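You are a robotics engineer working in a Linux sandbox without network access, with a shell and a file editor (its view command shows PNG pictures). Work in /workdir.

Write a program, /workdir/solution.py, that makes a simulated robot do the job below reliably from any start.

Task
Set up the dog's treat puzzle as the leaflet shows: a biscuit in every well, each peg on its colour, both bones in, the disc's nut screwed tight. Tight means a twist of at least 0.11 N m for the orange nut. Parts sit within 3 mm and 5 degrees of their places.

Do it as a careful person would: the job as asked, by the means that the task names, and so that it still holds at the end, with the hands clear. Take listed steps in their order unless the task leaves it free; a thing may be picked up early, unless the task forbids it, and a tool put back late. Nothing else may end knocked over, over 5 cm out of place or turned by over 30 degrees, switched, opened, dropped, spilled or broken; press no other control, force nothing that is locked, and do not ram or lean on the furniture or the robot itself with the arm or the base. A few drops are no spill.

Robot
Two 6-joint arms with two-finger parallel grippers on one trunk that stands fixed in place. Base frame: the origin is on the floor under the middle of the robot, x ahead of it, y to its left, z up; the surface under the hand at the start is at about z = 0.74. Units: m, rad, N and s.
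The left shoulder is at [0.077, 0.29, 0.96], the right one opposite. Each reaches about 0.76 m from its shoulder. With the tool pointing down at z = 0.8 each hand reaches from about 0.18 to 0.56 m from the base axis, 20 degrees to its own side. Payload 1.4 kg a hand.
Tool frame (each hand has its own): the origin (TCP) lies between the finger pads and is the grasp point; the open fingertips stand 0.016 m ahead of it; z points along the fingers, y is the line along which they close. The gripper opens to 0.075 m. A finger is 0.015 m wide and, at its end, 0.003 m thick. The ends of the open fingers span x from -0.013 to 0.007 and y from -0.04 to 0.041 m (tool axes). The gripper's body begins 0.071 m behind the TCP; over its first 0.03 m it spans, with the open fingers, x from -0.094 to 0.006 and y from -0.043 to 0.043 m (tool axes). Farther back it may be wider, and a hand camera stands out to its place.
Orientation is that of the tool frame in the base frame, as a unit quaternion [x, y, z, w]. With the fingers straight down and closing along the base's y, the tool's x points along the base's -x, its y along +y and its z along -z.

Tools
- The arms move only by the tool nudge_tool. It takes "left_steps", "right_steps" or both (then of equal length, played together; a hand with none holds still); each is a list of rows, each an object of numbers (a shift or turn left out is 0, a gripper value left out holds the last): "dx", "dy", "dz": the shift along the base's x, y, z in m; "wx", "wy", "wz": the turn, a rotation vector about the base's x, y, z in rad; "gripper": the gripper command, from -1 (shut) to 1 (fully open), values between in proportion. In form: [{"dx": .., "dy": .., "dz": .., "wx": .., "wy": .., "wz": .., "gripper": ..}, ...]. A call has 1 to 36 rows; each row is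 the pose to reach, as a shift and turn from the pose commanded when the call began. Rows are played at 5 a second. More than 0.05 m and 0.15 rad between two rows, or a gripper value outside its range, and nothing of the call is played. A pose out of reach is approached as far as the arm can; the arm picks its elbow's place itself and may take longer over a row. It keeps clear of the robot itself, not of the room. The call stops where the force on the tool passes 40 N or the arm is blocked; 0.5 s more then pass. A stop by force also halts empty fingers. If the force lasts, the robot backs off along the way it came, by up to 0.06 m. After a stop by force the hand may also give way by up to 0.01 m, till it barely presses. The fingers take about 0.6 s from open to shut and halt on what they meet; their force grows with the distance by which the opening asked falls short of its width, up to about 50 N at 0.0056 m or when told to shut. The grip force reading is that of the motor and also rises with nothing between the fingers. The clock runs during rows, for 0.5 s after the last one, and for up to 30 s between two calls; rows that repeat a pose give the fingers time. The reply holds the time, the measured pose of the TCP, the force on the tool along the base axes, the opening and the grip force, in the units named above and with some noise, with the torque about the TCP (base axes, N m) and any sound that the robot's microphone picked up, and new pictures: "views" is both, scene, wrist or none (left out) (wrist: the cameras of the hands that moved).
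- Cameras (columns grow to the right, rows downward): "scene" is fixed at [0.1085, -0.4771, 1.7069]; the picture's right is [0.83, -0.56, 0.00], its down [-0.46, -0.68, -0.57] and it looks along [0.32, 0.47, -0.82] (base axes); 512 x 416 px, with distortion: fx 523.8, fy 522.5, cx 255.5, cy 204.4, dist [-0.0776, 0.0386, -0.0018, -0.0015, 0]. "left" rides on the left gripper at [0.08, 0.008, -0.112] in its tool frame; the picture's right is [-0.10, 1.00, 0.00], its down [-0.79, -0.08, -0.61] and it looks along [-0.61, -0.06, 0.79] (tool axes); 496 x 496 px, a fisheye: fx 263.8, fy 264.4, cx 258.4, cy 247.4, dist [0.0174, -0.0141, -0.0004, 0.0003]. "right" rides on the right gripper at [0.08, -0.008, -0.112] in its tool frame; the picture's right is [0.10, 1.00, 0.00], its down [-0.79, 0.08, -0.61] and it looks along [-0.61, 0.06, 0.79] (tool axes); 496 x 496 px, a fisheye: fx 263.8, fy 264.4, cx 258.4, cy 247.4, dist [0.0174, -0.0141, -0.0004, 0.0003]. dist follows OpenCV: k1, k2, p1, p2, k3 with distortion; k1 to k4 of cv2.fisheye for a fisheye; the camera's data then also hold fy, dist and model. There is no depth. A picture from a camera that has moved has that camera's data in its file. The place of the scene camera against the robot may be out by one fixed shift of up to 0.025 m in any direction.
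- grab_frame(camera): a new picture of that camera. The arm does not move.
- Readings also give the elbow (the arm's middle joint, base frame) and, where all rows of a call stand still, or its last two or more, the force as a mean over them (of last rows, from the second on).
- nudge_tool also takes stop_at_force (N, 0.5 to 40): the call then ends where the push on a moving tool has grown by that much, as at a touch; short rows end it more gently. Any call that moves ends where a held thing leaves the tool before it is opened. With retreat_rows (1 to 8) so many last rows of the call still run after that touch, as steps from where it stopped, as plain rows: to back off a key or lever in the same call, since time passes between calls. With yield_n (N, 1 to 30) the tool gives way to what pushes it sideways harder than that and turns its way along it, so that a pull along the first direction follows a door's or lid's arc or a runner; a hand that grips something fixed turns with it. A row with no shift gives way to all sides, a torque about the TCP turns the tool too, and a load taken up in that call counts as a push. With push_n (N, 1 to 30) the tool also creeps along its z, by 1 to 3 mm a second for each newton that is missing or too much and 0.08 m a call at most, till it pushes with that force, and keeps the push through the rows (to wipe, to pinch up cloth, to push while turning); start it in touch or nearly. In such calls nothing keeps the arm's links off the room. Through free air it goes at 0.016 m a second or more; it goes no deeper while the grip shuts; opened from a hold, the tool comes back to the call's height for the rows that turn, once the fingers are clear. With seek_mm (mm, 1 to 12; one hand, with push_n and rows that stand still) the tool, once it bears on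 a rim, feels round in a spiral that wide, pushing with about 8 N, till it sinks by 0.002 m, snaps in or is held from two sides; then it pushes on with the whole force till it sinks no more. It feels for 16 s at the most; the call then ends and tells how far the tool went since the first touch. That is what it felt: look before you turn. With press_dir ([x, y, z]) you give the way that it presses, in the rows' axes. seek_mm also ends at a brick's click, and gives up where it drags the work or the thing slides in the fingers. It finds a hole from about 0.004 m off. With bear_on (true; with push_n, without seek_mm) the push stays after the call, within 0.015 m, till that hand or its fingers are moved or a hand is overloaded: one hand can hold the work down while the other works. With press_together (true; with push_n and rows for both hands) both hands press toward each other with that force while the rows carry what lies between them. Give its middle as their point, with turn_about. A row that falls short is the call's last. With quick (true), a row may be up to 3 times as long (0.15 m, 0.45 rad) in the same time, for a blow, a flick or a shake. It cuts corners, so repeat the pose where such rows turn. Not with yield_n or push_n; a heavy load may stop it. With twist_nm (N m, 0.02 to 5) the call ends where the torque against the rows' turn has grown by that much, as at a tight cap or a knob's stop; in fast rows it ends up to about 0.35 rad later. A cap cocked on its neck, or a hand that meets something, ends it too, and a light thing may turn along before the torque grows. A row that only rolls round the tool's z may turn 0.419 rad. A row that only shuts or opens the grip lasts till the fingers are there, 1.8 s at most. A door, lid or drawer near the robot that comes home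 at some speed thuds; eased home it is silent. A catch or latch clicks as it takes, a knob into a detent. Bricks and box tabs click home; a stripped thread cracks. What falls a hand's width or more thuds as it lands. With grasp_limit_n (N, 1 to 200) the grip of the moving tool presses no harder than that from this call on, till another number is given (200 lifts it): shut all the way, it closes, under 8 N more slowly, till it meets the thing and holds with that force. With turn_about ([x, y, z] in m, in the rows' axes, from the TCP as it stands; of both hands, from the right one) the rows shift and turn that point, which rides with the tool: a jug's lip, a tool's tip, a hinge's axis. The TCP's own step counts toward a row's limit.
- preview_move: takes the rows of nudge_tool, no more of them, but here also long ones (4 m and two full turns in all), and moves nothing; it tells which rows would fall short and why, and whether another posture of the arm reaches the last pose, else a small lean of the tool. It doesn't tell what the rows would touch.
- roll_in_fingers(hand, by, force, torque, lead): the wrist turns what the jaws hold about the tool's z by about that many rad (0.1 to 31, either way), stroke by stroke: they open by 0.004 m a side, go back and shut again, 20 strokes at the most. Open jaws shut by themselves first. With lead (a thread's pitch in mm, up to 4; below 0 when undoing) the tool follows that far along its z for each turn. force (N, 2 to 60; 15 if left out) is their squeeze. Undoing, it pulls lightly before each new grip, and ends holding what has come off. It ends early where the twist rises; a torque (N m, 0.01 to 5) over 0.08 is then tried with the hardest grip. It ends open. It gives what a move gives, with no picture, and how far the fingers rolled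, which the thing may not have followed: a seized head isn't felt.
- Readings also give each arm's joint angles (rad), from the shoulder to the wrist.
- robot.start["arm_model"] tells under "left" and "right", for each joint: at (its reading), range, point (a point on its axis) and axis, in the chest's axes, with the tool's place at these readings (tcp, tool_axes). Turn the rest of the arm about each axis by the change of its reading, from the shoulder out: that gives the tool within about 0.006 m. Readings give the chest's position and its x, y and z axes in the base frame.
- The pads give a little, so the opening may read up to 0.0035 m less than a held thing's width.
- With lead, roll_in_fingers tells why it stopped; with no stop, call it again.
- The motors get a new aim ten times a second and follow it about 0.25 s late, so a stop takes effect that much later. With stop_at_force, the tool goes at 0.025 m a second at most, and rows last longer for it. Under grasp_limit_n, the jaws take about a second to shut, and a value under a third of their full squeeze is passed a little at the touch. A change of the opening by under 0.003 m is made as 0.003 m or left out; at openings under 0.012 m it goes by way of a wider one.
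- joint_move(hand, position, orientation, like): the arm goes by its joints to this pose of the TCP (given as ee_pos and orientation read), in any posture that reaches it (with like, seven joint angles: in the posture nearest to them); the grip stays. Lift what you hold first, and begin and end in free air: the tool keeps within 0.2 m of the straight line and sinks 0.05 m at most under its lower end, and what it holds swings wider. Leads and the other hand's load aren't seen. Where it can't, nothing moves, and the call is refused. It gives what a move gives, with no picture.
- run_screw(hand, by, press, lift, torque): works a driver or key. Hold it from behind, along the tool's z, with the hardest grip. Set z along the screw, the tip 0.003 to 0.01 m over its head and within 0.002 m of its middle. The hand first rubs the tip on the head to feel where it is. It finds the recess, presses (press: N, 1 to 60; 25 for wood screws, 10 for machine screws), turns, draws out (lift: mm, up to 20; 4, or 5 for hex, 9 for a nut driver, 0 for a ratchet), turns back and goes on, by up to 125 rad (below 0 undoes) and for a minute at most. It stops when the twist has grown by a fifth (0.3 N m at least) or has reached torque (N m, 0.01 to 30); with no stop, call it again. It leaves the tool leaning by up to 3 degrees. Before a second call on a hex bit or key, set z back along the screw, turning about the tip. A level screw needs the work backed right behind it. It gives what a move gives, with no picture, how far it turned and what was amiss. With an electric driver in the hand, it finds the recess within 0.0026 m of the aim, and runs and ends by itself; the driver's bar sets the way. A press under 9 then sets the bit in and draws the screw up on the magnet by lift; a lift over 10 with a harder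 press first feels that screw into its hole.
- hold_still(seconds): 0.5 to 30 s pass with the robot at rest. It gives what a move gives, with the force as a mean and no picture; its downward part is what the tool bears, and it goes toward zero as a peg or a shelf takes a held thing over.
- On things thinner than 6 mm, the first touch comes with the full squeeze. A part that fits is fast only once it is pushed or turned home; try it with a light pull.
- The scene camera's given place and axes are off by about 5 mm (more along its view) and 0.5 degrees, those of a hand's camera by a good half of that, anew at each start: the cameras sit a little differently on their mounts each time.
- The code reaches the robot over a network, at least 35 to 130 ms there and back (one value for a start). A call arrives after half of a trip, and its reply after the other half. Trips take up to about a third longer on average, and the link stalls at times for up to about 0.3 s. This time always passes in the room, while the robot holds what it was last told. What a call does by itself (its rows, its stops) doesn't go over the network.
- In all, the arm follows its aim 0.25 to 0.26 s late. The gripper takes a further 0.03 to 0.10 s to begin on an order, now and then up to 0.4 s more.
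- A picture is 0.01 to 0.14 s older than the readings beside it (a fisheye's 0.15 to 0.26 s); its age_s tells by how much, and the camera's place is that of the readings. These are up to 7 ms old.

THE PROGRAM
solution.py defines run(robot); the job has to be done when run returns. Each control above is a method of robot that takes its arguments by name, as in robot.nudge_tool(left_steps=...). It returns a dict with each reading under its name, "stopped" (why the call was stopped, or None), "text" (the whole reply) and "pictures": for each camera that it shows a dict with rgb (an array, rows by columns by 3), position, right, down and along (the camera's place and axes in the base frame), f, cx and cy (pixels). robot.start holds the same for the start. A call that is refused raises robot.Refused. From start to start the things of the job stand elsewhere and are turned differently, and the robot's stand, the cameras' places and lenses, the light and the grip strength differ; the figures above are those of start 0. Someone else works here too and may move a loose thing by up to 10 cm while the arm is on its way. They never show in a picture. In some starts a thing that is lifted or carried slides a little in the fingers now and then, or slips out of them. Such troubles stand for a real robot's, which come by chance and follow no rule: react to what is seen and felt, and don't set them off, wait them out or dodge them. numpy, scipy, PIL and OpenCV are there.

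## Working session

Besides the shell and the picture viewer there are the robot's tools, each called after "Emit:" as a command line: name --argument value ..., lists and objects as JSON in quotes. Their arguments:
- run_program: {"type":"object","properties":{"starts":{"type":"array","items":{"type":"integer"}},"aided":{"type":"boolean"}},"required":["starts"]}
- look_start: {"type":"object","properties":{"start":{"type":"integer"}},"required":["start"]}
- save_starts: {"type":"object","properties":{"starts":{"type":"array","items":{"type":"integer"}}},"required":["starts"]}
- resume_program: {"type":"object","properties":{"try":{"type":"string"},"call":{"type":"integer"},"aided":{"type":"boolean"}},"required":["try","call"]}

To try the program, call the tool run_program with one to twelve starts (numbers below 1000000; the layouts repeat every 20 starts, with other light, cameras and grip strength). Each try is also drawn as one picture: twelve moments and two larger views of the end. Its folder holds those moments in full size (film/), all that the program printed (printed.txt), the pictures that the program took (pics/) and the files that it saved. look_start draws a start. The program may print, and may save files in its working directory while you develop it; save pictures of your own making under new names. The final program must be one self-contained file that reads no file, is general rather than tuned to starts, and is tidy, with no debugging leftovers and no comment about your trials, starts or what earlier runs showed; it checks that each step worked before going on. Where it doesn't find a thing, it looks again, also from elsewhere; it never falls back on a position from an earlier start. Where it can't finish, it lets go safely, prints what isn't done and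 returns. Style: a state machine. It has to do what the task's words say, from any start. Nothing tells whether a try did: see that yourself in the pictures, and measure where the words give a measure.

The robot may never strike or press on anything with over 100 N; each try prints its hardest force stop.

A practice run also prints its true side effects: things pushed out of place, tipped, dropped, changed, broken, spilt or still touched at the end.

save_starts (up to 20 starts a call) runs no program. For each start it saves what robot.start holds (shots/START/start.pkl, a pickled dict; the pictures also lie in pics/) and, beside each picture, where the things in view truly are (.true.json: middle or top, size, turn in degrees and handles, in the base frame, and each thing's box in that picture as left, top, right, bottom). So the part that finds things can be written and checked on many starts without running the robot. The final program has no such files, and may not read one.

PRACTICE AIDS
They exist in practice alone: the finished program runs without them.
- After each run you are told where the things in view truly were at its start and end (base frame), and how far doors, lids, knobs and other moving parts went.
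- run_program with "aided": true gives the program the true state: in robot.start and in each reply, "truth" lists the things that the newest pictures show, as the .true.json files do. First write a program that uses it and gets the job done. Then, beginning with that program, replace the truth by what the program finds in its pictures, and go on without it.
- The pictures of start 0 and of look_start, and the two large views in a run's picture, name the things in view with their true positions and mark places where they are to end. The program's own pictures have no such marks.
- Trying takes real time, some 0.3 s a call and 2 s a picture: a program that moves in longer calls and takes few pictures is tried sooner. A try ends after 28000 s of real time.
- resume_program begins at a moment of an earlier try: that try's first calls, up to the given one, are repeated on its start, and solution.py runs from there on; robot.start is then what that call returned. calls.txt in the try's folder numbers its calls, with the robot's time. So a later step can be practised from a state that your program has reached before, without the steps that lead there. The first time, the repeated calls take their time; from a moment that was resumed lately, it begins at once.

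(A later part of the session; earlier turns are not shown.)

View /workdir/tmp/s0.png

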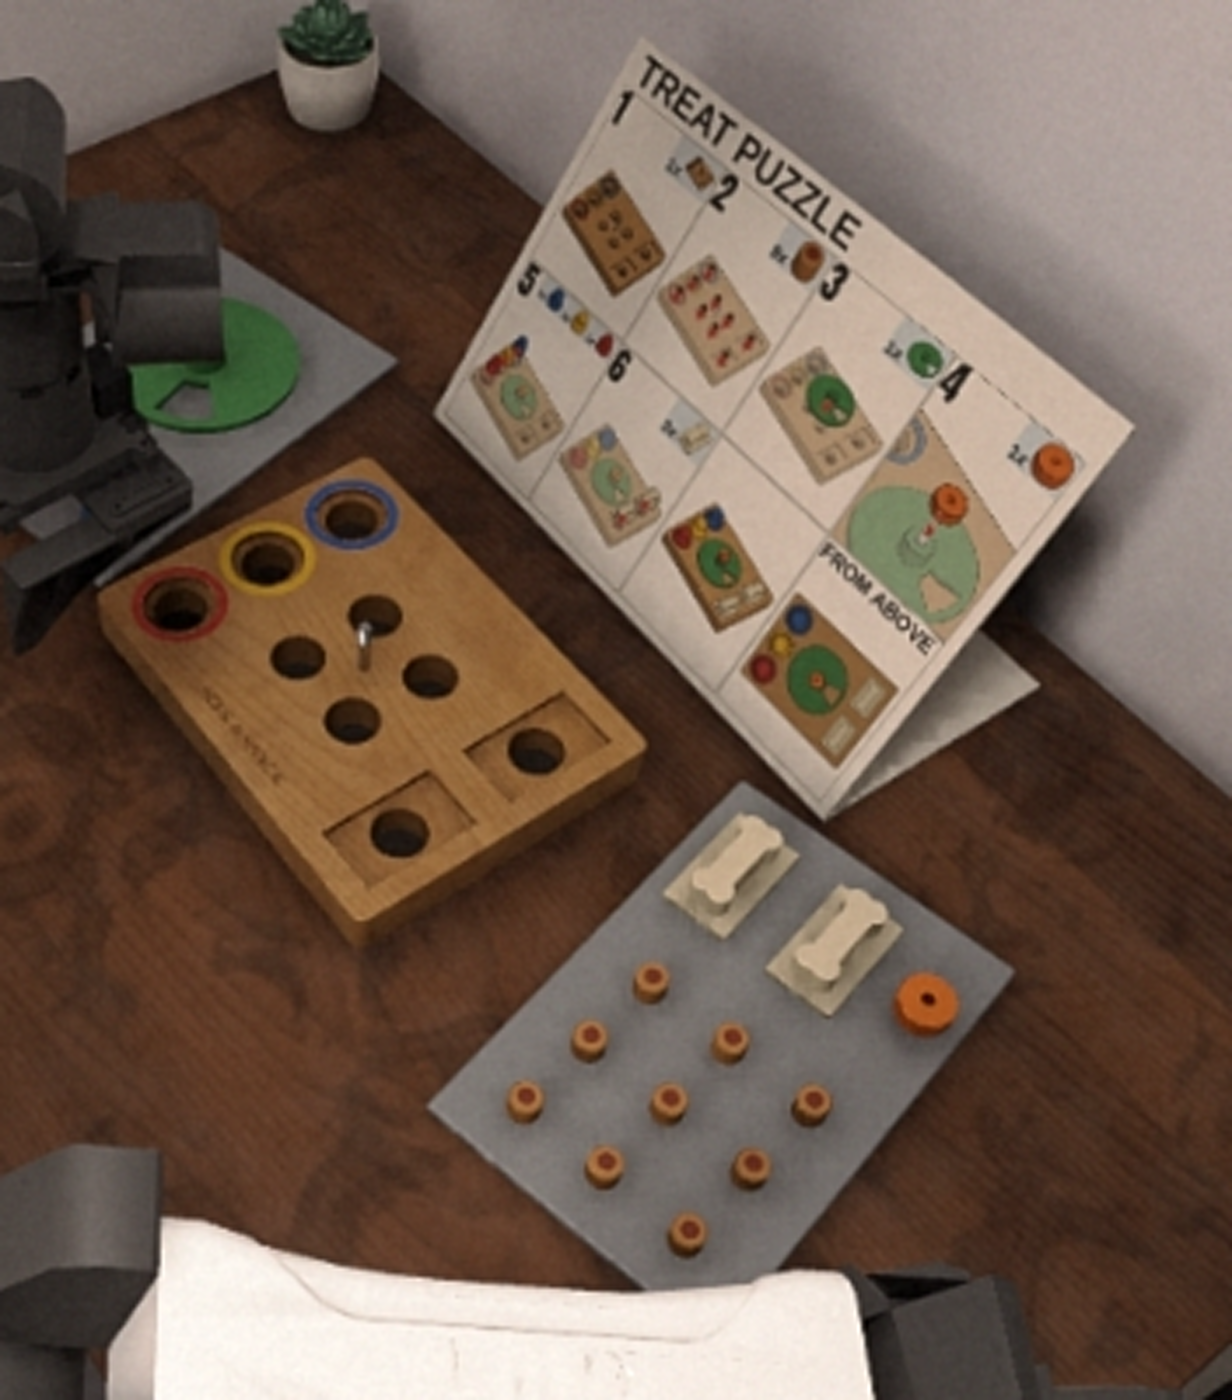

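View /workdir/tmp/scenes0.png

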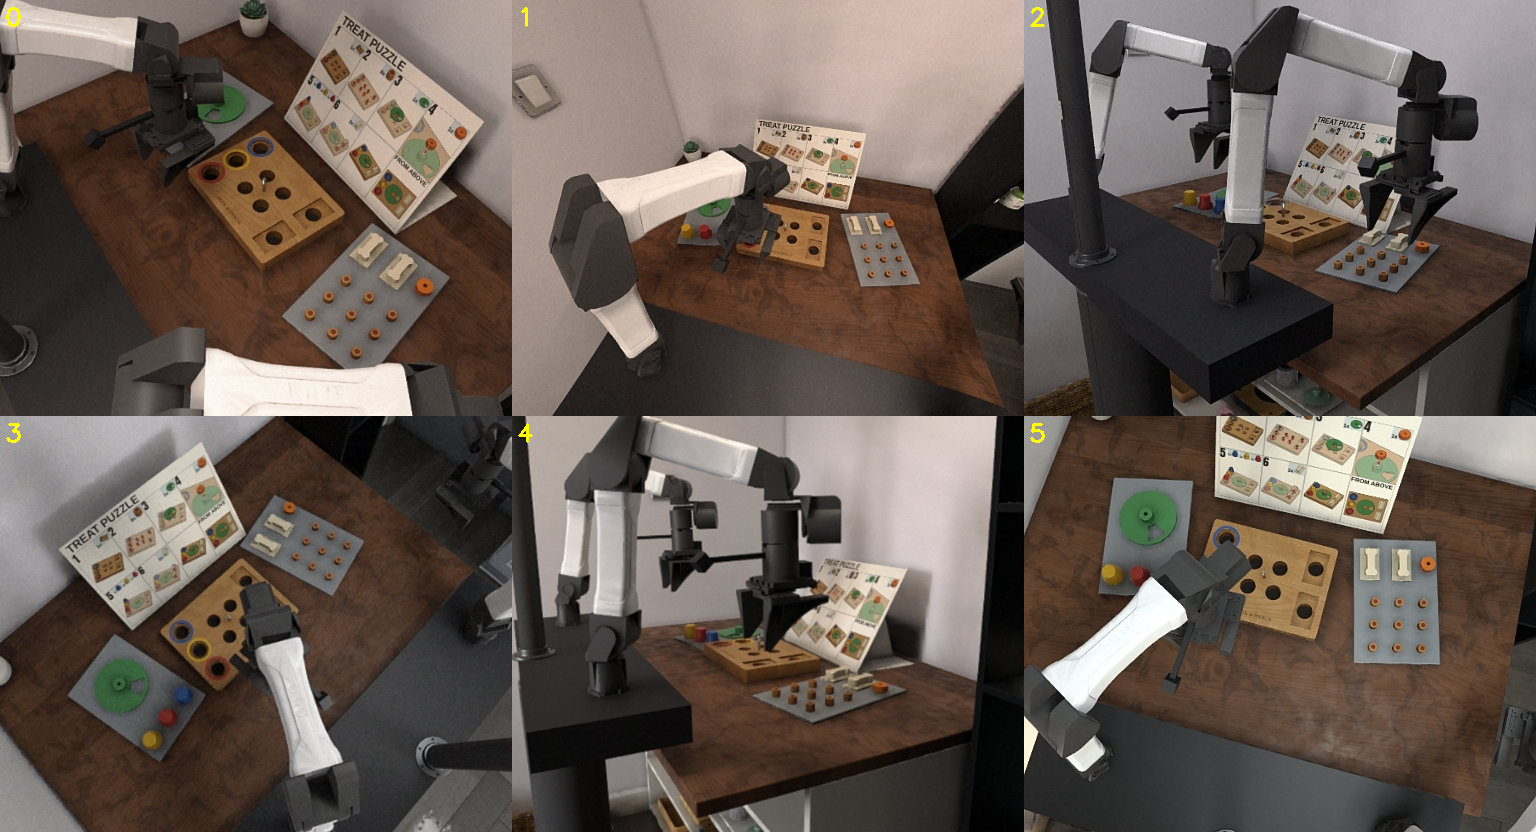

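View /workdir/tmp/scenes6.png

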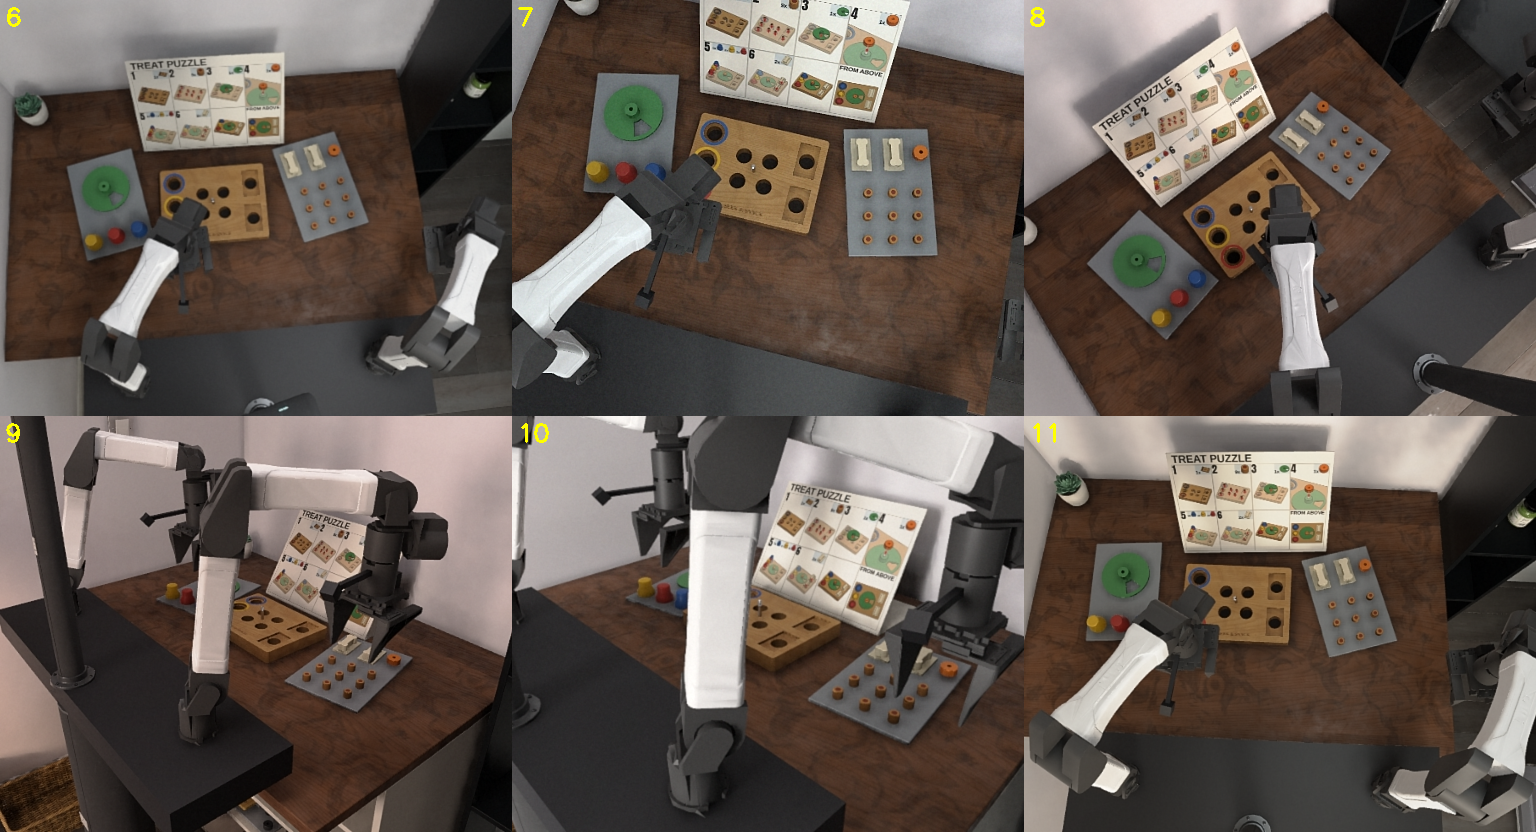

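View /workdir/tmp/scenes12.png

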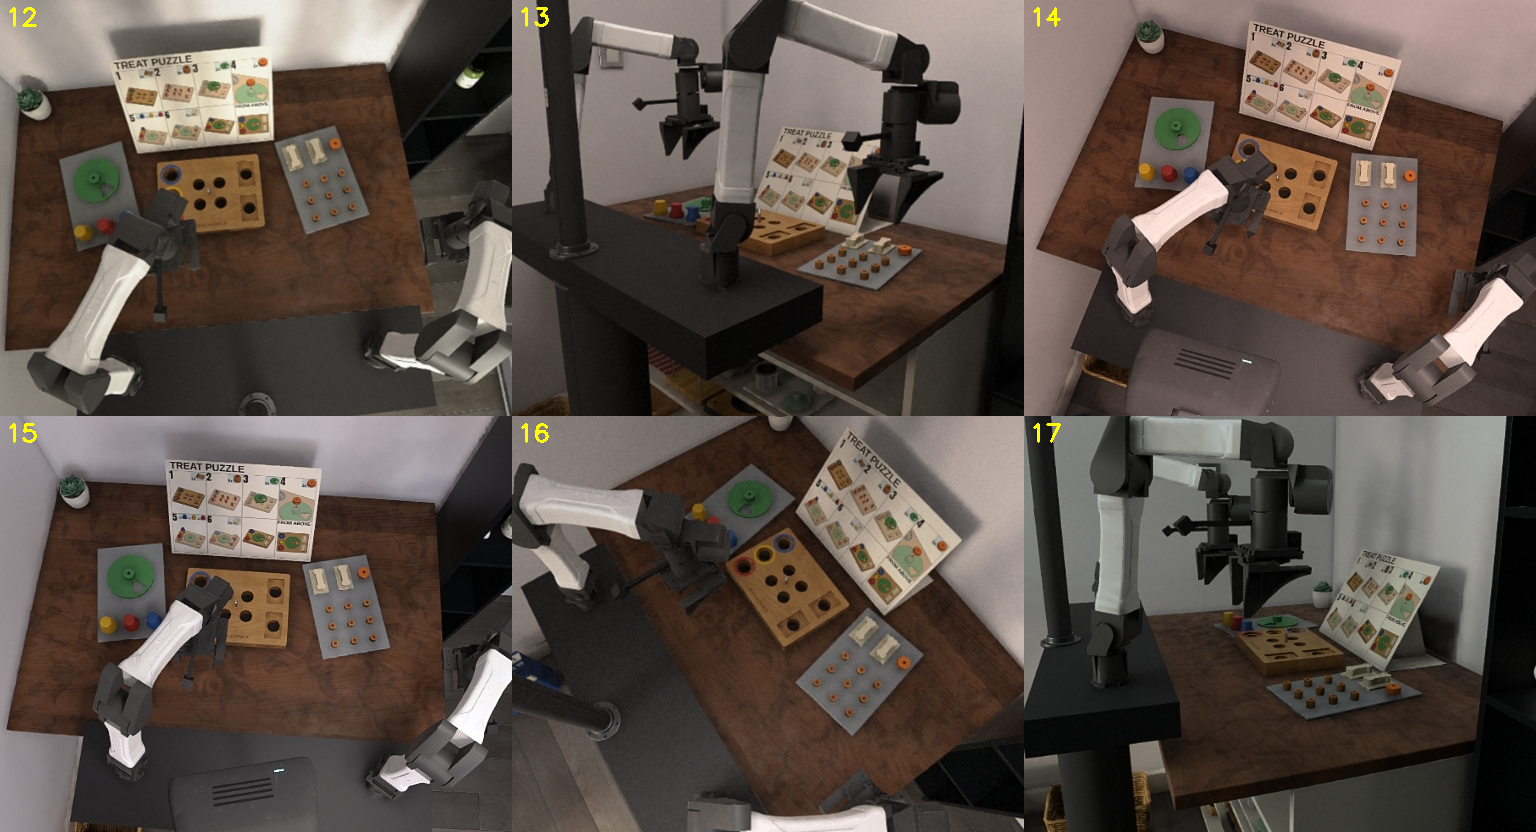

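```bash
cd /workdir; python3 -c "
import pickle, json, numpy as np
np.set_printoptions(precision=3,suppress=True,linewidth=200)
for i in range(20):
    s=pickle.load(open(f'shots/{i}/start.pkl','rb'))
    T={}
    for c in ['scene','left','right']:
        t=json.load(open(f'shots/{i}/pics/000_{c}.true.json'))['things']
        if len(t)>len(T): T=t
    print(i, 'L',s['left_ee_pos'],'R',s['right_ee_pos'], 'chest',s['chest position'], len(T))
    b=np.array([x['centre'] for x in T if x['name']=='dog biscuit'])
    print('    bisc',b.min(0),b.max(0), end=' ')
    for x in T:
        if x['name']!='dog biscuit': print(x['name'].split()[0][:4],x['centre'][:2] if 'base' not in x['name'] else x['centre'],x['yaw'],end=' | ')
    print()
    print('    ',{c:(s['pictures'][c]['f'],s['pictures'][c]['rgb'].shape[:2]) for c in s['pictures']})
"
```

```text
0 L [0.3117, 0.119, 0.9707] R [0.2595, -0.4689, 0.9695] chest [-0.0001, 0.0, 0.9598] 16
    bisc [ 0.437 -0.31   0.757] [ 0.565 -0.184  0.757] trea [0.53, 0.085, 0.779] -90.0 | red [0.462, 0.368] -168.0 | yell [0.449, 0.433] -168.0 | blue [0.476, 0.303] -168.0 | bone [0.632, -0.154] -78.0 | bone [0.647, -0.228] -78.0 | gree [0.609, 0.399] -138.0 | 
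     {'scene': (523.8, (416, 512)), 'right': (263.8, (496, 496)), 'left': (263.8, (496, 496))}
1 L [0.302, 0.1452, 0.9703] R [0.2571, -0.4716, 0.9694] chest [-0.0001, -0.0001, 0.9599] 16
    bisc [ 0.44  -0.33   0.757] [ 0.574 -0.2    0.757] trea [0.53, 0.085, 0.779] -90.0 | red [0.462, 0.368] -168.0 | yell [0.449, 0.433] -168.0 | blue [0.476, 0.303] -168.0 | bone [0.632, -0.165] -74.0 | bone [0.652, -0.237] -74.0 | gree [0.609, 0.399] -138.0 | 
     {'scene': (231.8, (416, 512)), 'right': (263.8, (496, 496)), 'left': (263.8, (496, 496))}
2 L [0.3111, 0.1229, 0.9702] R [0.2614, -0.4651, 0.9686] chest [-0.0001, 0.0, 0.96] 16
    bisc [ 0.439 -0.309  0.757] [ 0.571 -0.18   0.757] trea [0.53, 0.085, 0.779] -90.0 | red [0.462, 0.368] -168.0 | yell [0.449, 0.433] -168.0 | blue [0.476, 0.303] -168.0 | bone [0.632, -0.147] -76.0 | bone [0.651, -0.219] -76.0 | gree [0.609, 0.399] -138.0 | 
     {'scene': (523.8, (416, 512)), 'right': (263.8, (496, 496)), 'left': (263.8, (496, 496))}
3 L [0.309, 0.1267, 0.9989] R [0.2613, -0.4664, 0.9706] chest [-0.0, -0.0, 0.9601] 16
    bisc [ 0.435 -0.309  0.757] [ 0.566 -0.181  0.757] trea [0.53, 0.085, 0.779] -90.0 | red [0.462, 0.368] -168.0 | yell [0.449, 0.433] -168.0 | blue [0.476, 0.303] -168.0 | bone [0.628, -0.149] -76.0 | bone [0.646, -0.222] -76.0 | gree [0.609, 0.399] -138.0 | 
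     {'scene': (434.1, (416, 512)), 'right': (263.8, (496, 496)), 'left': (263.8, (496, 496))}
4 L [0.3003, 0.1453, 0.9704] R [0.2607, -0.4661, 0.9696] chest [0.0001, -0.0, 0.9599] 16
    bisc [ 0.437 -0.306  0.757] [ 0.564 -0.181  0.757] trea [0.53, 0.085, 0.779] -90.0 | red [0.462, 0.368] -168.0 | yell [0.449, 0.433] -168.0 | blue [0.476, 0.303] -168.0 | bone [0.632, -0.152] -78.0 | bone [0.647, -0.225] -78.0 | gree [0.609, 0.399] -138.0 | 
     {'scene': (523.8, (416, 512)), 'right': (263.8, (496, 496)), 'left': (263.8, (496, 496))}
5 L [0.3127, 0.1233, 0.9941] R [0.2608, -0.4651, 0.9687] chest [-0.0001, -0.0001, 0.96] 16
    bisc [ 0.44  -0.305  0.757] [ 0.57  -0.177  0.757] trea [0.53, 0.085, 0.779] -90.0 | red [0.462, 0.368] -168.0 | yell [0.449, 0.433] -168.0 | blue [0.476, 0.303] -168.0 | bone [0.634, -0.145] -77.0 | bone [0.651, -0.218] -77.0 | gree [0.609, 0.399] -138.0 | 
     {'scene': (500.4, (416, 512)), 'right': (263.8, (496, 496)), 'left': (263.8, (496, 496))}
6 L [0.3032, 0.1448, 0.9703] R [0.2627, -0.4669, 0.9691] chest [0.0001, -0.0, 0.9599] 16
    bisc [ 0.443 -0.306  0.757] [ 0.572 -0.179  0.757] trea [0.53, 0.085, 0.779] -90.0 | red [0.462, 0.368] -168.0 | yell [0.449, 0.433] -168.0 | blue [0.476, 0.303] -168.0 | bone [0.638, -0.149] -78.0 | bone [0.654, -0.223] -78.0 | gree [0.609, 0.399] -138.0 | 
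     {'scene': (523.8, (416, 512)), 'right': (263.8, (496, 496)), 'left': (263.8, (496, 496))}
7 L [0.295, 0.1565, 0.9703] R [0.2609, -0.464, 0.9687] chest [-0.0001, -0.0001, 0.96] 16
    bisc [ 0.443 -0.304  0.757] [ 0.575 -0.175  0.757] trea [0.53, 0.085, 0.779] -90.0 | red [0.462, 0.368] -168.0 | yell [0.449, 0.433] -168.0 | blue [0.476, 0.303] -168.0 | bone [0.636, -0.142] -76.0 | bone [0.654, -0.215] -76.0 | gree [0.609, 0.399] -138.0 | 
     {'scene': (515.7, (416, 512)), 'right': (263.8, (496, 496)), 'left': (263.8, (496, 496))}
8 L [0.3159, 0.11, 0.9705] R [0.2642, -0.4644, 1.0183] chest [0.0, 0.0002, 0.9599] 16
    bisc [ 0.44  -0.297  0.757] [ 0.569 -0.171  0.757] trea [0.53, 0.085, 0.779] -90.0 | red [0.462, 0.368] -168.0 | yell [0.449, 0.433] -168.0 | blue [0.476, 0.303] -168.0 | bone [0.635, -0.142] -78.0 | bone [0.651, -0.215] -78.0 | gree [0.609, 0.399] -138.0 | 
     {'scene': (422.6, (416, 512)), 'right': (263.8, (496, 496)), 'left': (263.8, (496, 496))}
9 L [0.3125, 0.1208, 0.9934] R [0.2632, -0.4607, 1.0259] chest [0.0001, 0.0001, 0.96] 16
    bisc [ 0.44  -0.297  0.757] [ 0.569 -0.171  0.757] trea [0.53, 0.085, 0.779] -90.0 | red [0.462, 0.369] -167.0 | yell [0.447, 0.434] -167.0 | blue [0.476, 0.305] -167.0 | bone [0.635, -0.142] -78.0 | bone [0.651, -0.215] -78.0 | gree [0.608, 0.403] -137.0 | 
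     {'scene': (523.8, (416, 512)), 'right': (263.8, (496, 496)), 'left': (263.8, (496, 496))}
10 L [0.304, 0.1383, 0.9703] R [0.2581, -0.4701, 0.969] chest [0.0001, 0.0001, 0.9601] 16
    bisc [ 0.439 -0.323  0.757] [ 0.557 -0.206  0.757] trea [0.53, 0.085, 0.779] -90.0 | red [0.462, 0.368] -168.0 | yell [0.449, 0.433] -168.0 | blue [0.476, 0.303] -168.0 | bone [0.638, -0.186] -84.0 | bone [0.646, -0.261] -84.0 | gree [0.609, 0.399] -138.0 | 
     {'scene': (505.6, (416, 512)), 'right': (263.8, (496, 496)), 'left': (263.8, (496, 496))}
11 L [0.2995, 0.1463, 0.9705] R [0.2609, -0.4624, 0.9974] chest [0.0001, 0.0, 0.9601] 16
    bisc [ 0.436 -0.316  0.757] [ 0.571 -0.185  0.757] trea [0.53, 0.085, 0.779] -90.0 | red [0.458, 0.409] -176.0 | yell [0.454, 0.474] -176.0 | blue [0.462, 0.343] -176.0 | bone [0.627, -0.148] -73.0 | bone [0.648, -0.22] -73.0 | gree [0.608, 0.418] -146.0 | 
     {'scene': (413.4, (416, 512)), 'right': (263.8, (496, 496)), 'left': (263.8, (496, 496))}
12 L [0.2941, 0.1552, 1.0141] R [0.2595, -0.4638, 0.9687] chest [-0.0001, 0.0001, 0.96] 16
    bisc [ 0.434 -0.325  0.757] [ 0.562 -0.199  0.757] trea [0.53, 0.085, 0.779] -90.0 | red [0.464, 0.394] -168.0 | yell [0.45, 0.458] -168.0 | blue [0.479, 0.329] -168.0 | bone [0.629, -0.17] -78.0 | bone [0.644, -0.243] -78.0 | gree [0.611, 0.426] -138.0 | 
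     {'scene': (402.3, (416, 512)), 'right': (263.8, (496, 496)), 'left': (263.8, (496, 496))}
13 L [0.3009, 0.1456, 0.9957] R [0.26, -0.4646, 0.9693] chest [0.0, 0.0002, 0.9601] 16
    bisc [ 0.435 -0.318  0.757] [ 0.56  -0.195  0.757] trea [0.53, 0.085, 0.779] -90.0 | red [0.462, 0.379] -167.0 | yell [0.447, 0.443] -167.0 | blue [0.477, 0.314] -167.0 | bone [0.631, -0.168] -80.0 | bone [0.644, -0.242] -80.0 | gree [0.608, 0.413] -137.0 | 
     {'scene': (523.8, (416, 512)), 'right': (263.8, (496, 496)), 'left': (263.8, (496, 496))}
14 L [0.3127, 0.1221, 0.9702] R [0.2657, -0.4623, 0.9686] chest [-0.0, 0.0, 0.96] 16
    bisc [ 0.44  -0.3    0.757] [ 0.568 -0.174  0.757] trea [0.53, 0.085, 0.779] -90.0 | red [0.461, 0.397] -168.0 | yell [0.447, 0.461] -168.0 | blue [0.474, 0.332] -168.0 | bone [0.635, -0.145] -78.0 | bone [0.65, -0.219] -78.0 | gree [0.607, 0.429] -138.0 | 
     {'scene': (523.8, (416, 512)), 'right': (263.8, (496, 496)), 'left': (263.8, (496, 496))}
15 L [0.3019, 0.1442, 0.9681] R [0.262, -0.4654, 1.0015] chest [-0.0001, 0.0001, 0.96] 16
    bisc [ 0.44  -0.312  0.757] [ 0.571 -0.184  0.757] trea [0.53, 0.085, 0.779] -90.0 | red [0.463, 0.382] -170.0 | yell [0.452, 0.448] -170.0 | blue [0.474, 0.317] -170.0 | bone [0.634, -0.152] -76.0 | bone [0.651, -0.225] -76.0 | gree [0.611, 0.408] -140.0 | 
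     {'scene': (523.8, (416, 512)), 'right': (263.8, (496, 496)), 'left': (263.8, (496, 496))}
16 L [0.252, 0.1028, 1.015] R [0.2606, -0.4647, 0.9712] chest [0.0001, -0.0, 0.96] 16
    bisc [ 0.44  -0.297  0.757] [ 0.569 -0.171  0.757] trea [0.53, 0.085, 0.779] -90.0 | red [0.462, 0.368] -168.0 | yell [0.449, 0.433] -168.0 | blue [0.476, 0.303] -168.0 | bone [0.635, -0.142] -78.0 | bone [0.651, -0.215] -78.0 | gree [0.609, 0.399] -138.0 | 
     {'scene': (412.9, (416, 512)), 'right': (263.8, (496, 496)), 'left': (263.8, (496, 496))}
17 L [0.312, 0.1235, 0.9706] R [0.2623, -0.463, 1.0249] chest [0.0001, 0.0001, 0.9601] 16
    bisc [ 0.439 -0.292  0.757] [ 0.558 -0.174  0.757] trea [0.53, 0.085, 0.779] -90.0 | red [0.462, 0.368] -168.0 | yell [0.449, 0.433] -168.0 | blue [0.476, 0.303] -168.0 | bone [0.636, -0.152] -83.0 | bone [0.646, -0.227] -83.0 | gree [0.609, 0.399] -138.0 | 
     {'scene': (523.8, (416, 512)), 'right': (263.8, (496, 496)), 'left': (263.8, (496, 496))}
18 L [0.3191, 0.0992, 0.9712] R [0.2592, -0.463, 0.9673] chest [0.0, -0.0001, 0.9599] 16
    bisc [ 0.44  -0.297  0.757] [ 0.569 -0.171  0.757] trea [0.53, 0.085, 0.779] -90.0 | red [0.462, 0.368] -168.0 | yell [0.449, 0.433] -168.0 | blue [0.476, 0.303] -168.0 | bone [0.635, -0.142] -78.0 | bone [0.651, -0.215] -78.0 | gree [0.609, 0.399] -138.0 | 
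     {'scene': (523.8, (416, 512)), 'right': (263.8, (496, 496)), 'left': (263.8, (496, 496))}
19 L [0.3009, 0.1456, 0.9708] R [0.262, -0.463, 0.9905] chest [0.0001, -0.0002, 0.96] 16
    bisc [ 0.44  -0.297  0.757] [ 0.569 -0.171  0.757] trea [0.53, 0.085, 0.779] -90.0 | red [0.462, 0.368] -168.0 | yell [0.449, 0.433] -168.0 | blue [0.476, 0.303] -168.0 | bone [0.635, -0.142] -78.0 | bone [0.651, -0.215] -78.0 | gree [0.609, 0.399] -138.0 | 
     {'scene': (246.0, (416, 512)), 'right': (263.8, (496, 496)), 'left': (263.8, (496, 496))}
```

```bash
cd /workdir; cat > kin.py <<'EOF'
import numpy as np, pickle
from scipy.spatial.transform import Rotation as Rot
np.set_printoptions(precision=4,suppress=True,linewidth=200)
class Arm:
    def __init__(s, m, chest=(0,0,0.96)):
        idx=[0,1,3,4,5,6]
        s.q0=np.array(m['at'])[idx]; s.rng=np.array(m['range'])[idx]
        s.p=np.array(m['point'])[idx]+chest; s.a=np.array(m['axis'])[idx]; s.a/=np.linalg.norm(s.a,axis=1)[:,None]
        s.t=np.array(m['tcp'])+chest; s.R=Rot.from_matrix(np.array(m['tool_axes']).T).as_matrix()
    def fk(s,q,full=False):
        R=np.eye(3); t=np.zeros(3); P=[];A=[]
        for i in range(6):
            P.append(R@s.p[i]+t);A.append(R@s.a[i])
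            Ri=Rot.from_rotvec(s.a[i]*(q[i]-s.q0[i])).as_matrix()
            t=t+R@(s.p[i]-Ri@s.p[i]); R=R@Ri
        if full: return R@s.t+t, R@s.R, np.array(P), np.array(A)
        return R@s.t+t, R@s.R
    def ik(s,p,R,q=None):
        q=(s.q0 if q is None else q).copy()
        for k in range(60):
            pp,RR,P,A=s.fk(q,True)
            e=np.r_[p-pp,0.2*Rot.from_matrix(R@RR.T).as_rotvec()]
            if np.linalg.norm(e)<1e-5: break
            J=np.vstack([np.cross(A,pp-P).T,0.2*A.T])
            dq=np.linalg.solve(J.T@J+1e-5*np.eye(6),J.T@e)
            dq*=min(1,0.3/np.abs(dq).max())
            q=np.clip(q+dq,s.rng[:,0],s.rng[:,1])
        return q,np.linalg.norm(e)
def tool(yaw,tilt):
    D=np.diag([-1.,1,-1])
    return Rot.from_euler('z',yaw).as_matrix()@Rot.from_euler('y',-tilt).as_matrix()@D
if __name__=='__main__':
    s=pickle.load(open('shots/0/start.pkl','rb'))
    arms={h:Arm(s['arm_model'][h]) for h in ['left','right']}
    for h in arms:
        a=arms[h]; p,R,P,A=a.fk(np.array([0,0,np.pi/2,np.pi/2,np.pi/2,0]),True); print(h,p,R,P,A,sep='\n')
    T={'bisc near':(0.44,-0.19,0.76),'bisc far':(0.575,-0.18,0.76),'bisc farR':(0.575,-0.31,0.76),'bone':(0.65,-0.22,0.765),'bone2':(0.635,-0.145,0.765),'nut':(0.665,-0.3,0.76),'stud':(0.53,0.09,0.82),
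       'wellB':(0.60,0.19,0.785),'wellR':(0.46,0.19,0.785),'bonewell far':(0.58,-0.02,0.785),'bonewell near':(0.48,-0.02,0.785),'c far':(0.57,0.09,0.785),'disc':(0.61,0.41,0.77),'peg':(0.46,0.4,0.775),'relay':(0.36,0,0.75)}
    for n,p in T.items():
        for h in arms:
            a=arms[h]; az=np.arctan2(p[1]-a.p[0][1],p[0]-a.p[0][0]); out=[]
            for dy in [-90,-60,-30,0,30,60,90]:
                r=None
                for t in range(0,75,3):
                    q,e=a.ik(np.array(p),tool(az+np.radians(dy),np.radians(t)))
                    if e<1e-4: r=t;break
                out.append(r)
            print(f'{n:14s}{h:6s} az {np.degrees(az):6.1f} d {np.hypot(p[0]-a.p[0][0],p[1]-a.p[0][1]):.3f}',out)
EOF
python3 kin.py
```

```text
left
[0.281  0.3    1.0437]
[[-1.     -0.0001  0.0001]
 [-0.0001  1.      0.    ]
 [-0.0001  0.     -1.    ]]
[[0.06   0.3    0.9191]
 [0.08   0.3    0.96  ]
 [0.08   0.2999 1.224 ]
 [0.325  0.3    1.284 ]
 [0.3645 0.3    1.2101]
 [0.325  0.3    1.1747]]
[[ 0.      0.     -1.    ]
 [-0.0001  1.      0.    ]
 [-0.0001  1.      0.    ]
 [-0.0001  1.     -0.    ]
 [ 1.      0.0001  0.0001]
 [-0.0001 -0.      1.    ]]
right
[ 0.281  -0.3     1.0436]
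[[-1.      0.     -0.0002]
 [ 0.      1.     -0.    ]
 [ 0.0002 -0.     -1.    ]]
[[ 0.06   -0.3     0.9191]
 [ 0.08   -0.3     0.96  ]
 [ 0.0801 -0.2999  1.224 ]
 [ 0.325  -0.3     1.2839]
 [ 0.3645 -0.3     1.2099]
 [ 0.325  -0.3     1.1746]]
[[ 0.      0.      1.    ]
 [-0.      1.      0.    ]
 [-0.      1.      0.    ]
 [-0.      1.      0.    ]
 [-1.     -0.      0.0001]
 [-0.0002 -0.     -1.    ]]
bisc near     left   az  -52.2 d 0.620 [None, 60, 36, 33, 36, 60, None]
bisc near     right  az   16.1 d 0.396 [0, 0, 0, 0, 0, 0, 0]
bisc far      left   az  -43.0 d 0.704 [None, None, 63, 54, 63, None, None]
bisc far      right  az   13.1 d 0.529 [0, 9, 9, 12, 9, 9, 0]
bisc farR     left   az  -49.8 d 0.798 [None, None, None, None, None, None, None]
bisc farR     right  az   -1.1 d 0.515 [0, 3, 6, 6, 6, 3, 0]
bone          left   az  -41.4 d 0.786 [None, None, None, None, None, None, None]
bone          right  az    7.7 d 0.595 [None, 45, 30, 27, 30, 45, None]
bone2         left   az  -37.7 d 0.727 [None, None, None, 63, None, None, None]
bone2         right  az   15.1 d 0.596 [None, 45, 30, 27, 30, 45, None]
nut           left   az  -44.8 d 0.852 [None, None, None, None, None, None, None]
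nut           right  az    0.0 d 0.605 [None, 48, 30, 27, 30, 48, None]
stud          left   az  -24.1 d 0.515 [0, 6, 9, 9, 9, 6, 0]
stud          right  az   39.7 d 0.611 [None, 54, 36, 33, 36, 54, None]
wellB         left   az  -11.5 d 0.551 [None, 21, 18, 15, 18, 21, None]
wellB         right  az   42.2 d 0.729 [None, None, None, 63, None, None, None]
wellR         left   az  -15.4 d 0.415 [0, 0, 0, 0, 0, 0, 0]
wellR         right  az   50.8 d 0.633 [None, 66, 39, 36, 39, 66, None]
bonewell far  left   az  -31.6 d 0.611 [None, 54, 33, 30, 33, 54, None]
bonewell far  right  az   28.3 d 0.591 [None, 42, 27, 27, 27, 42, None]
bonewell near left   az  -37.3 d 0.528 [0, 9, 12, 12, 12, 9, 0]
bonewell near right  az   33.7 d 0.505 [0, 0, 6, 6, 6, 0, 0]
c far         left   az  -22.4 d 0.552 [None, 21, 18, 15, 18, 21, None]
c far         right  az   37.4 d 0.642 [None, 72, 42, 39, 42, 72, None]
disc          left   az   11.3 d 0.561 [None, 24, 18, 18, 18, 24, None]
disc          right  az   52.2 d 0.898 [None, None, None, None, None, None, None]
peg           left   az   14.0 d 0.412 [0, 0, 0, 0, 0, 0, 0]
peg           right  az   60.3 d 0.806 [None, None, None, None, None, None, None]
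relay         left   az  -45.0 d 0.424 [0, 0, 0, 0, 0, 0, 0]
relay         right  az   45.0 d 0.424 [0, 0, 0, 0, 0, 0, 0]
```

```bash
cd /workdir; cat > solution.py <<'EOF'
import numpy as np, pickle
from scipy.spatial.transform import Rotation as Rot
def tool(yaw,tilt):
    D=np.diag([-1.,1,-1])
    return Rot.from_euler('z',yaw).as_matrix()@Rot.from_euler('y',-tilt).as_matrix()@D
class B:
    def __init__(s,robot):
        s.r=robot; s.last=robot.start; s.log=[robot.start]
    def pose(s,h):
        return np.array(s.last[h+'_ee_pos']),Rot.from_quat(s.last[h+'_orientation']).as_matrix()
    def go(s,h,p,R,grip=None,views='none',hold=2):
        p0,R0=s.pose(h); d=np.array(p)-p0; w=Rot.from_matrix(R@R0.T).as_rotvec()
        n=int(max(1,np.ceil(np.linalg.norm(d)/0.03),np.ceil(np.linalg.norm(w)/0.12)))
        rows=[]
        for k in list(range(1,n+1))+[n]*hold:
            f=k/n; r=dict(zip(['dx','dy','dz','wx','wy','wz'],map(float,np.r_[d*f,w*f])))
            if grip is not None: r['gripper']=grip
            rows.append(r)
        kw={h+'_steps':rows}
        if views!='none': kw['views']=views
        s.last=s.r.nudge_tool(**kw); s.log.append(s.last)
        p1,R1=s.pose(h)
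        print(len(s.log)-1,h,'t',s.last['time'],'err',np.round((p1-p)*1000,1),np.round(np.degrees(Rot.from_matrix(R1@R.T).as_rotvec()),2),'F',s.last[h+'_ft_force'],s.last['stopped'])
def run(robot):
    b=B(robot); D=np.radians
    L=[((0.40,0.10,0.97),0,35),((0.50,0.10,0.93),-10,45),((0.45,0.09,0.93),-20,0),((0.42,0.09,0.88),-20,-20),((0.45,0.19,0.85),-10,-15),((0.52,0.09,0.86),-24,15),((0.44,0.0,0.85),-35,0),
       ((0.40,0.30,0.92),0,0),((0.42,0.38,0.86),12,-15),((0.53,0.40,0.85),12,10),((0.58,0.40,0.82),12,20),((0.45,0.37,0.83),12,10),((0.35,0.30,0.95),0,0)]
    for i,(p,y,t) in enumerate(L):
        b.go('left',p,tool(D(y),D(t)),views='wrist')
        if i==0: print(b.last['text']); print(b.last.keys())
    Rr=[((0.35,-0.3,0.95),0,0),((0.45,-0.25,0.90),7,-15),((0.53,-0.22,0.84),7,10),((0.62,-0.22,0.82),7,30),((0.63,-0.29,0.81),0,30),((0.45,-0.25,0.80),7,10),((0.40,-0.02,0.90),35,0),((0.47,-0.02,0.84),33,10),((0.35,-0.2,0.9),20,0)]
    for p,y,t in Rr:
        b.go('right',p,tool(D(y),D(t)),views='wrist')
    for g in [0.5,0,-0.5,-1]:
        b.go('right',p,tool(D(y),D(t)),grip=g,views='wrist',hold=4)
        print(b.last['right_width'],b.last['right_grasp_force'])
    print(robot.preview_move(right_steps=[{'dx':0.4}])['text'])
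    pickle.dump(b.log,open('log.pkl','wb'))
EOF
```

```text
(no output)
```

Emit:
run_program --starts '[0]' --aided true

```text
start 0: the program ran to its end; ended at 52 s after 27 calls; force stops 0; side effects: none; picture: runs/002_start0/film.png
truly, at the start (base frame, m): treat puzzle base middle [0.53, 0.085, 0.779], turned -90.0 degrees; dog biscuit middle [0.437, -0.2, 0.757], turned -168.0 degrees; dog biscuit middle [0.449, -0.255, 0.757], turned -128.0 degrees; dog biscuit middle [0.46, -0.31, 0.757], turned -88.0 degrees; dog biscuit middle [0.49, -0.192, 0.757], turned -48.0 degrees; dog biscuit middle [0.501, -0.247, 0.757], turned -8.0 degrees; dog biscuit middle [0.513, -0.302, 0.757], turned 32.0 degrees; dog biscuit middle [0.542, -0.184, 0.757], turned 72.0 degrees; dog biscuit middle [0.554, -0.239, 0.757], turned 112.0 degrees; dog biscuit middle [0.565, -0.293, 0.757], turned 152.0 degrees; red peg middle [0.462, 0.368, 0.769], turned -168.0 degrees; yellow peg middle [0.449, 0.433, 0.769], turned -168.0 degrees; blue peg middle [0.476, 0.303, 0.769], turned -168.0 degrees; bone lid middle [0.632, -0.154, 0.76], turned -78.0 degrees; bone lid middle [0.647, -0.228, 0.76], turned -78.0 degrees; green disc middle [0.609, 0.399, 0.761], turned -138.0 degrees
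truly, at the end (base frame, m): treat puzzle base middle [0.53, 0.085, 0.779], turned -90.0 degrees; dog biscuit middle [0.437, -0.2, 0.757], turned -168.0 degrees; dog biscuit middle [0.449, -0.255, 0.757], turned -128.0 degrees; dog biscuit middle [0.46, -0.31, 0.757], turned -88.0 degrees; dog biscuit middle [0.49, -0.192, 0.757], turned -48.0 degrees; dog biscuit middle [0.501, -0.247, 0.757], turned -8.0 degrees; dog biscuit middle [0.513, -0.302, 0.757], turned 32.0 degrees; dog biscuit middle [0.542, -0.184, 0.757], turned 72.0 degrees; dog biscuit middle [0.554, -0.239, 0.757], turned 112.0 degrees; dog biscuit middle [0.565, -0.293, 0.757], turned 152.0 degrees; red peg middle [0.462, 0.368, 0.769], turned -168.0 degrees; yellow peg middle [0.449, 0.433, 0.769], turned -168.0 degrees; blue peg middle [0.476, 0.303, 0.769], turned -168.0 degrees; bone lid middle [0.632, -0.154, 0.76], turned -78.0 degrees; bone lid middle [0.647, -0.228, 0.76], turned -78.0 degrees; green disc middle [0.609, 0.399, 0.761], turned -138.0 degrees
s', 'left_elbow', 'right_ee_pos', 'right_orientation', 'right_ft_force', 'right_mean force', 'right_torque', 'right_width', 'right_grasp_force', 'right_joint angles', 'right_elbow', "left joints allow a turn about the tool's z of", 'chest position', 'chest axes', 'truth', 'pictures'])
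2 left t 4.1 err [-1.9  1.2  3.9] [ 0.07 -0.87 -0.25] F [-1.0, 0.3, 1.2] None
3 left t 6.6 err [ 4.8  0.8 -3.3] [-0.96 -2.16  0.53] F [1.0, -0.1, -0.2] None
4 left t 7.5 err [33.1  1.6 43.7] [ -7.37 -20.35   0.53] F [1.1, 0.0, -0.9] None
5 left t 9.2 err [ -2.1 -22.5  12.2] [-0.98 -3.47 -2.2 ] F [-6.3, 2.2, 0.0] None
6 left t 11.2 err [-3.2  5.2 -4.6] [0.49 2.   0.5 ] F [1.3, 0.2, 0.1] None
7 left t 12.9 err [18.6  7.1  2.3] [-2.83 -4.03  1.14] F [0.5, 0.9, -1.6] None
8 left t 16.2 err [-7.6  2.9  0.4] [0.23 2.06 0.11] F [1.3, -0.2, 0.1] None
9 left t 18.1 err [ 0.7 -1.   2.5] [ 0.08 -0.56 -0.42] F [-1.7, -0.8, -0.2] None
10 left t 20.0 err [-3.4  0.5  1.4] [-0.22  0.63  0.32] F [-1.3, 0.3, 0.1] None
11 left t 21.7 err [2.1 2.  1. ] [-0.13 -0.06 -0.01] F [-1.3, 0.3, -0.3] None
12 left t 23.7 err [-2.  -1.5 -4.1] [-0.05  0.42 -0.13] F [2.4, 1.7, -0.1] None
13 left t 26.0 err [ 1.1  2.6 -3.3] [ 0.   -0.34  0.34] F [1.5, 0.3, 0.1] None
14 right t 28.5 err [-1.2 -1.5 -0.1] [-0.11  0.   -0.11] F [-1.0, -0.5, -0.2] None
15 right t 30.1 err [ -9.7 -10.5   4.6] [ 0.65 -4.51 -1.5 ] F [-2.4, -0.2, -0.8] None
16 right t 32.0 err [-8.2  2.   5.9] [-0.17  1.6   0.36] F [-0.9, -0.5, -0.1] None
17 right t 33.9 err [ 0.9  3.2 -0.2] [-0.06  0.03 -0.13] F [0.7, -0.1, -0.2] None
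18 right t 35.6 err [ 1.9 -0.7  1.8] [-0.33 -0.13 -0.09] F [4.1, 0.1, 1.2] None
19 right t 38.1 err [-2.7 -1.9 -7.7] [-0.15  0.34 -0.22] F [0.8, 0.5, -0.9] None
20 right t 41.0 err [2.8 0.7 5.6] [ 0.75 -0.48  0.02] F [-1.7, -1.5, -0.4] None
21 right t 42.8 err [-4.2 -1.7  1.5] [-0.69  0.82 -0.03] F [-1.4, -1.2, -0.3] None
22 right t 45.5 err [ 1.8  3.2 -6.1] [ 0.06 -0.34  0.28] F [1.2, 1.4, -1.0] None
23 right t 47.2 err [-0.1 -1.4 -2.2] [-0.08  0.45 -0.08] F [0.4, 0.4, -0.6] None
0.0561 0.0
24 right t 48.8 err [ 0.2 -0.6  0.3] [0.11 0.02 0.04] F [-0.2, 0.0, -0.4] None
0.0381 0.1
25 right t 50.5 err [0.3 0.4 2.1] [ 0.19 -0.43  0.04] F [1.0, -0.2, 0.3] None
0.0189 0.1
26 right t 52.2 err [ 0.1 -0.3  1.7] [ 0.04 -0.23  0.04] F [-1.0, 0.1, -0.4] None
0.0 38.7
right hand would fall short: row 1 (row 1: joint 4 at its end (1 is at the shoulder); short by 0.247 m and 0.0 rad; no clear posture reaches the last pose from here)
```

```bash
cd /workdir; ls runs/002_start0 runs/002_start0/pics | head -80; head -40 runs/002_start0/printed.txt | cut -c1-400; cat runs/002_start0/calls.txt | head -8| cut -c1-300
```

```text
runs/002_start0:
calls.txt
film
film.png
log.pkl
pics
printed.txt
solution.py

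runs/002_start0/pics:
000_left.json
000_left.png
000_right.json
000_right.png
000_scene.json
000_scene.png
001_left.json
001_left.png
002_left.json
002_left.png
003_left.json
003_left.png
005_left.json
005_left.png
006_left.json
006_left.png
007_left.json
007_left.png
008_left.json
008_left.png
010_left.json
010_left.png
011_left.json
011_left.png
013_left.json
013_left.png
014_left.json
014_left.png
015_left.json
015_left.png
017_left.json
017_left.png
018_right.json
018_right.png
019_right.json
019_right.png
021_right.json
021_right.png
022_right.json
022_right.png
023_right.json
023_right.png
025_right.json
025_right.png
026_right.json
026_right.png
028_right.json
028_right.png
029_right.json
029_right.png
030_right.json
030_right.png
032_right.json
032_right.png
033_right.json
033_right.png
034_right.json
034_right.png
1 left t 2.2 err [-0.3 -2.  -2.9] [0.01 0.7  0.36] F [0.0, -0.8, 0.5] None
time: 2.2
left_ee_pos: [0.3997, 0.098, 0.9671]
left_orientation: [-0.003, 0.956, 0.001, 0.295]
left_ft_force: [0.0, -0.8, 0.5]
left_mean force: [2.39, -1.98, 1.11]
left_torque: [-0.01, 0.04, -0.02]
left_width: 0.075
left_grasp_force: 0.1
left_joint angles: [0.621, 0.155, 0.0, 1.763, 0.719, 1.908, 0.539]
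left_elbow: [0.109, 0.2651, 1.221]
right_ee_pos: [0.2597, -0.4688, 0.9695]
right_orientation: [0.0, 1.0, -0.007, -0.008]
right_ft_force: [-0.2, -0.1, 0.0]
right_mean force: [-0.04, -0.03, 0.05]
right_torque: [0.01, -0.01, 0.0]
right_width: 0.075
right_grasp_force: 0.1
right_joint angles: [-0.595, 0.098, 0.0, 1.766, 1.281, 1.59, -0.595]
right_elbow: [0.098, -0.3261, 1.2229]
left joints allow a turn about the tool's z of: [2.618, -1.571]
chest position: [-0.0001, 0.0, 0.9598]
chest axes: [[1.0, 0.0, 0.0], [0.0, 1.0, 0.0], [0.0, 0.0, 1.0]]
dict_keys(['stopped', 'text', 'time', 'left_ee_pos', 'left_orientation', 'left_ft_force', 'left_mean force', 'left_torque', 'left_width', 'left_grasp_force', 'left_joint angles', 'left_elbow', 'right_ee_pos', 'right_orientation', 'right_ft_force', 'right_mean force', 'right_torque', 'right_width', 'right_grasp_force', 'right_joint angles', 'right_elbow', "left joints allow a turn about the tool's 
2 left t 4.1 err [-1.9  1.2  3.9] [ 0.07 -0.87 -0.25] F [-1.0, 0.3, 1.2] None
3 left t 6.6 err [ 4.8  0.8 -3.3] [-0.96 -2.16  0.53] F [1.0, -0.1, -0.2] None
4 left t 7.5 err [33.1  1.6 43.7] [ -7.37 -20.35   0.53] F [1.1, 0.0, -0.9] None
5 left t 9.2 err [ -2.1 -22.5  12.2] [-0.98 -3.47 -2.2 ] F [-6.3, 2.2, 0.0] None
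6 left t 11.2 err [-3.2  5.2 -4.6] [0.49 2.   0.5 ] F [1.3, 0.2, 0.1] None
7 left t 12.9 err [18.6  7.1  2.3] [-2.83 -4.03  1.14] F [0.5, 0.9, -1.6] None
8 left t 16.2 err [-7.6  2.9  0.4] [0.23 2.06 0.11] F [1.3, -0.2, 0.1] None
9 left t 18.1 err [ 0.7 -1.   2.5] [ 0.08 -0.56 -0.42] F [-1.7, -0.8, -0.2] None
10 left t 20.0 err [-3.4  0.5  1.4] [-0.22  0.63  0.32] F [-1.3, 0.3, 0.1] None
11 left t 21.7 err [2.1 2.  1. ] [-0.13 -0.06 -0.01] F [-1.3, 0.3, -0.3] None
12 left t 23.7 err [-2.  -1.5 -4.1] [-0.05  0.42 -0.13] F [2.4, 1.7, -0.1] None
13 left t 26.0 err [ 1.1  2.6 -3.3] [ 0.   -0.34  0.34] F [1.5, 0.3, 0.1] None
14 right t 28.5 err [-1.2 -1.5 -0.1] [-0.11  0.   -0.11] F [-1.0, -0.5, -0.2] None
15 right t 30.1 err [ -9.7 -10.5   4.6] [ 0.65 -4.51 -1.5 ] F [-2.4, -0.2, -0.8] None
16 right t 32.0 err [-8.2  2.   5.9] [-0.17  1.6   0.36] F [-0.9, -0.5, -0.1] None
17 right t 33.9 err [ 0.9  3.2 -0.2] [-0.06  0.03 -0.13] F [0.7, -0.1, -0.2] None
1 2.2 s nudge_tool
2 4.1 s nudge_tool
3 6.6 s nudge_tool
4 7.5 s nudge_tool
5 9.2 s nudge_tool
6 11.2 s nudge_tool
7 12.9 s nudge_tool
8 16.2 s nudge_tool
```

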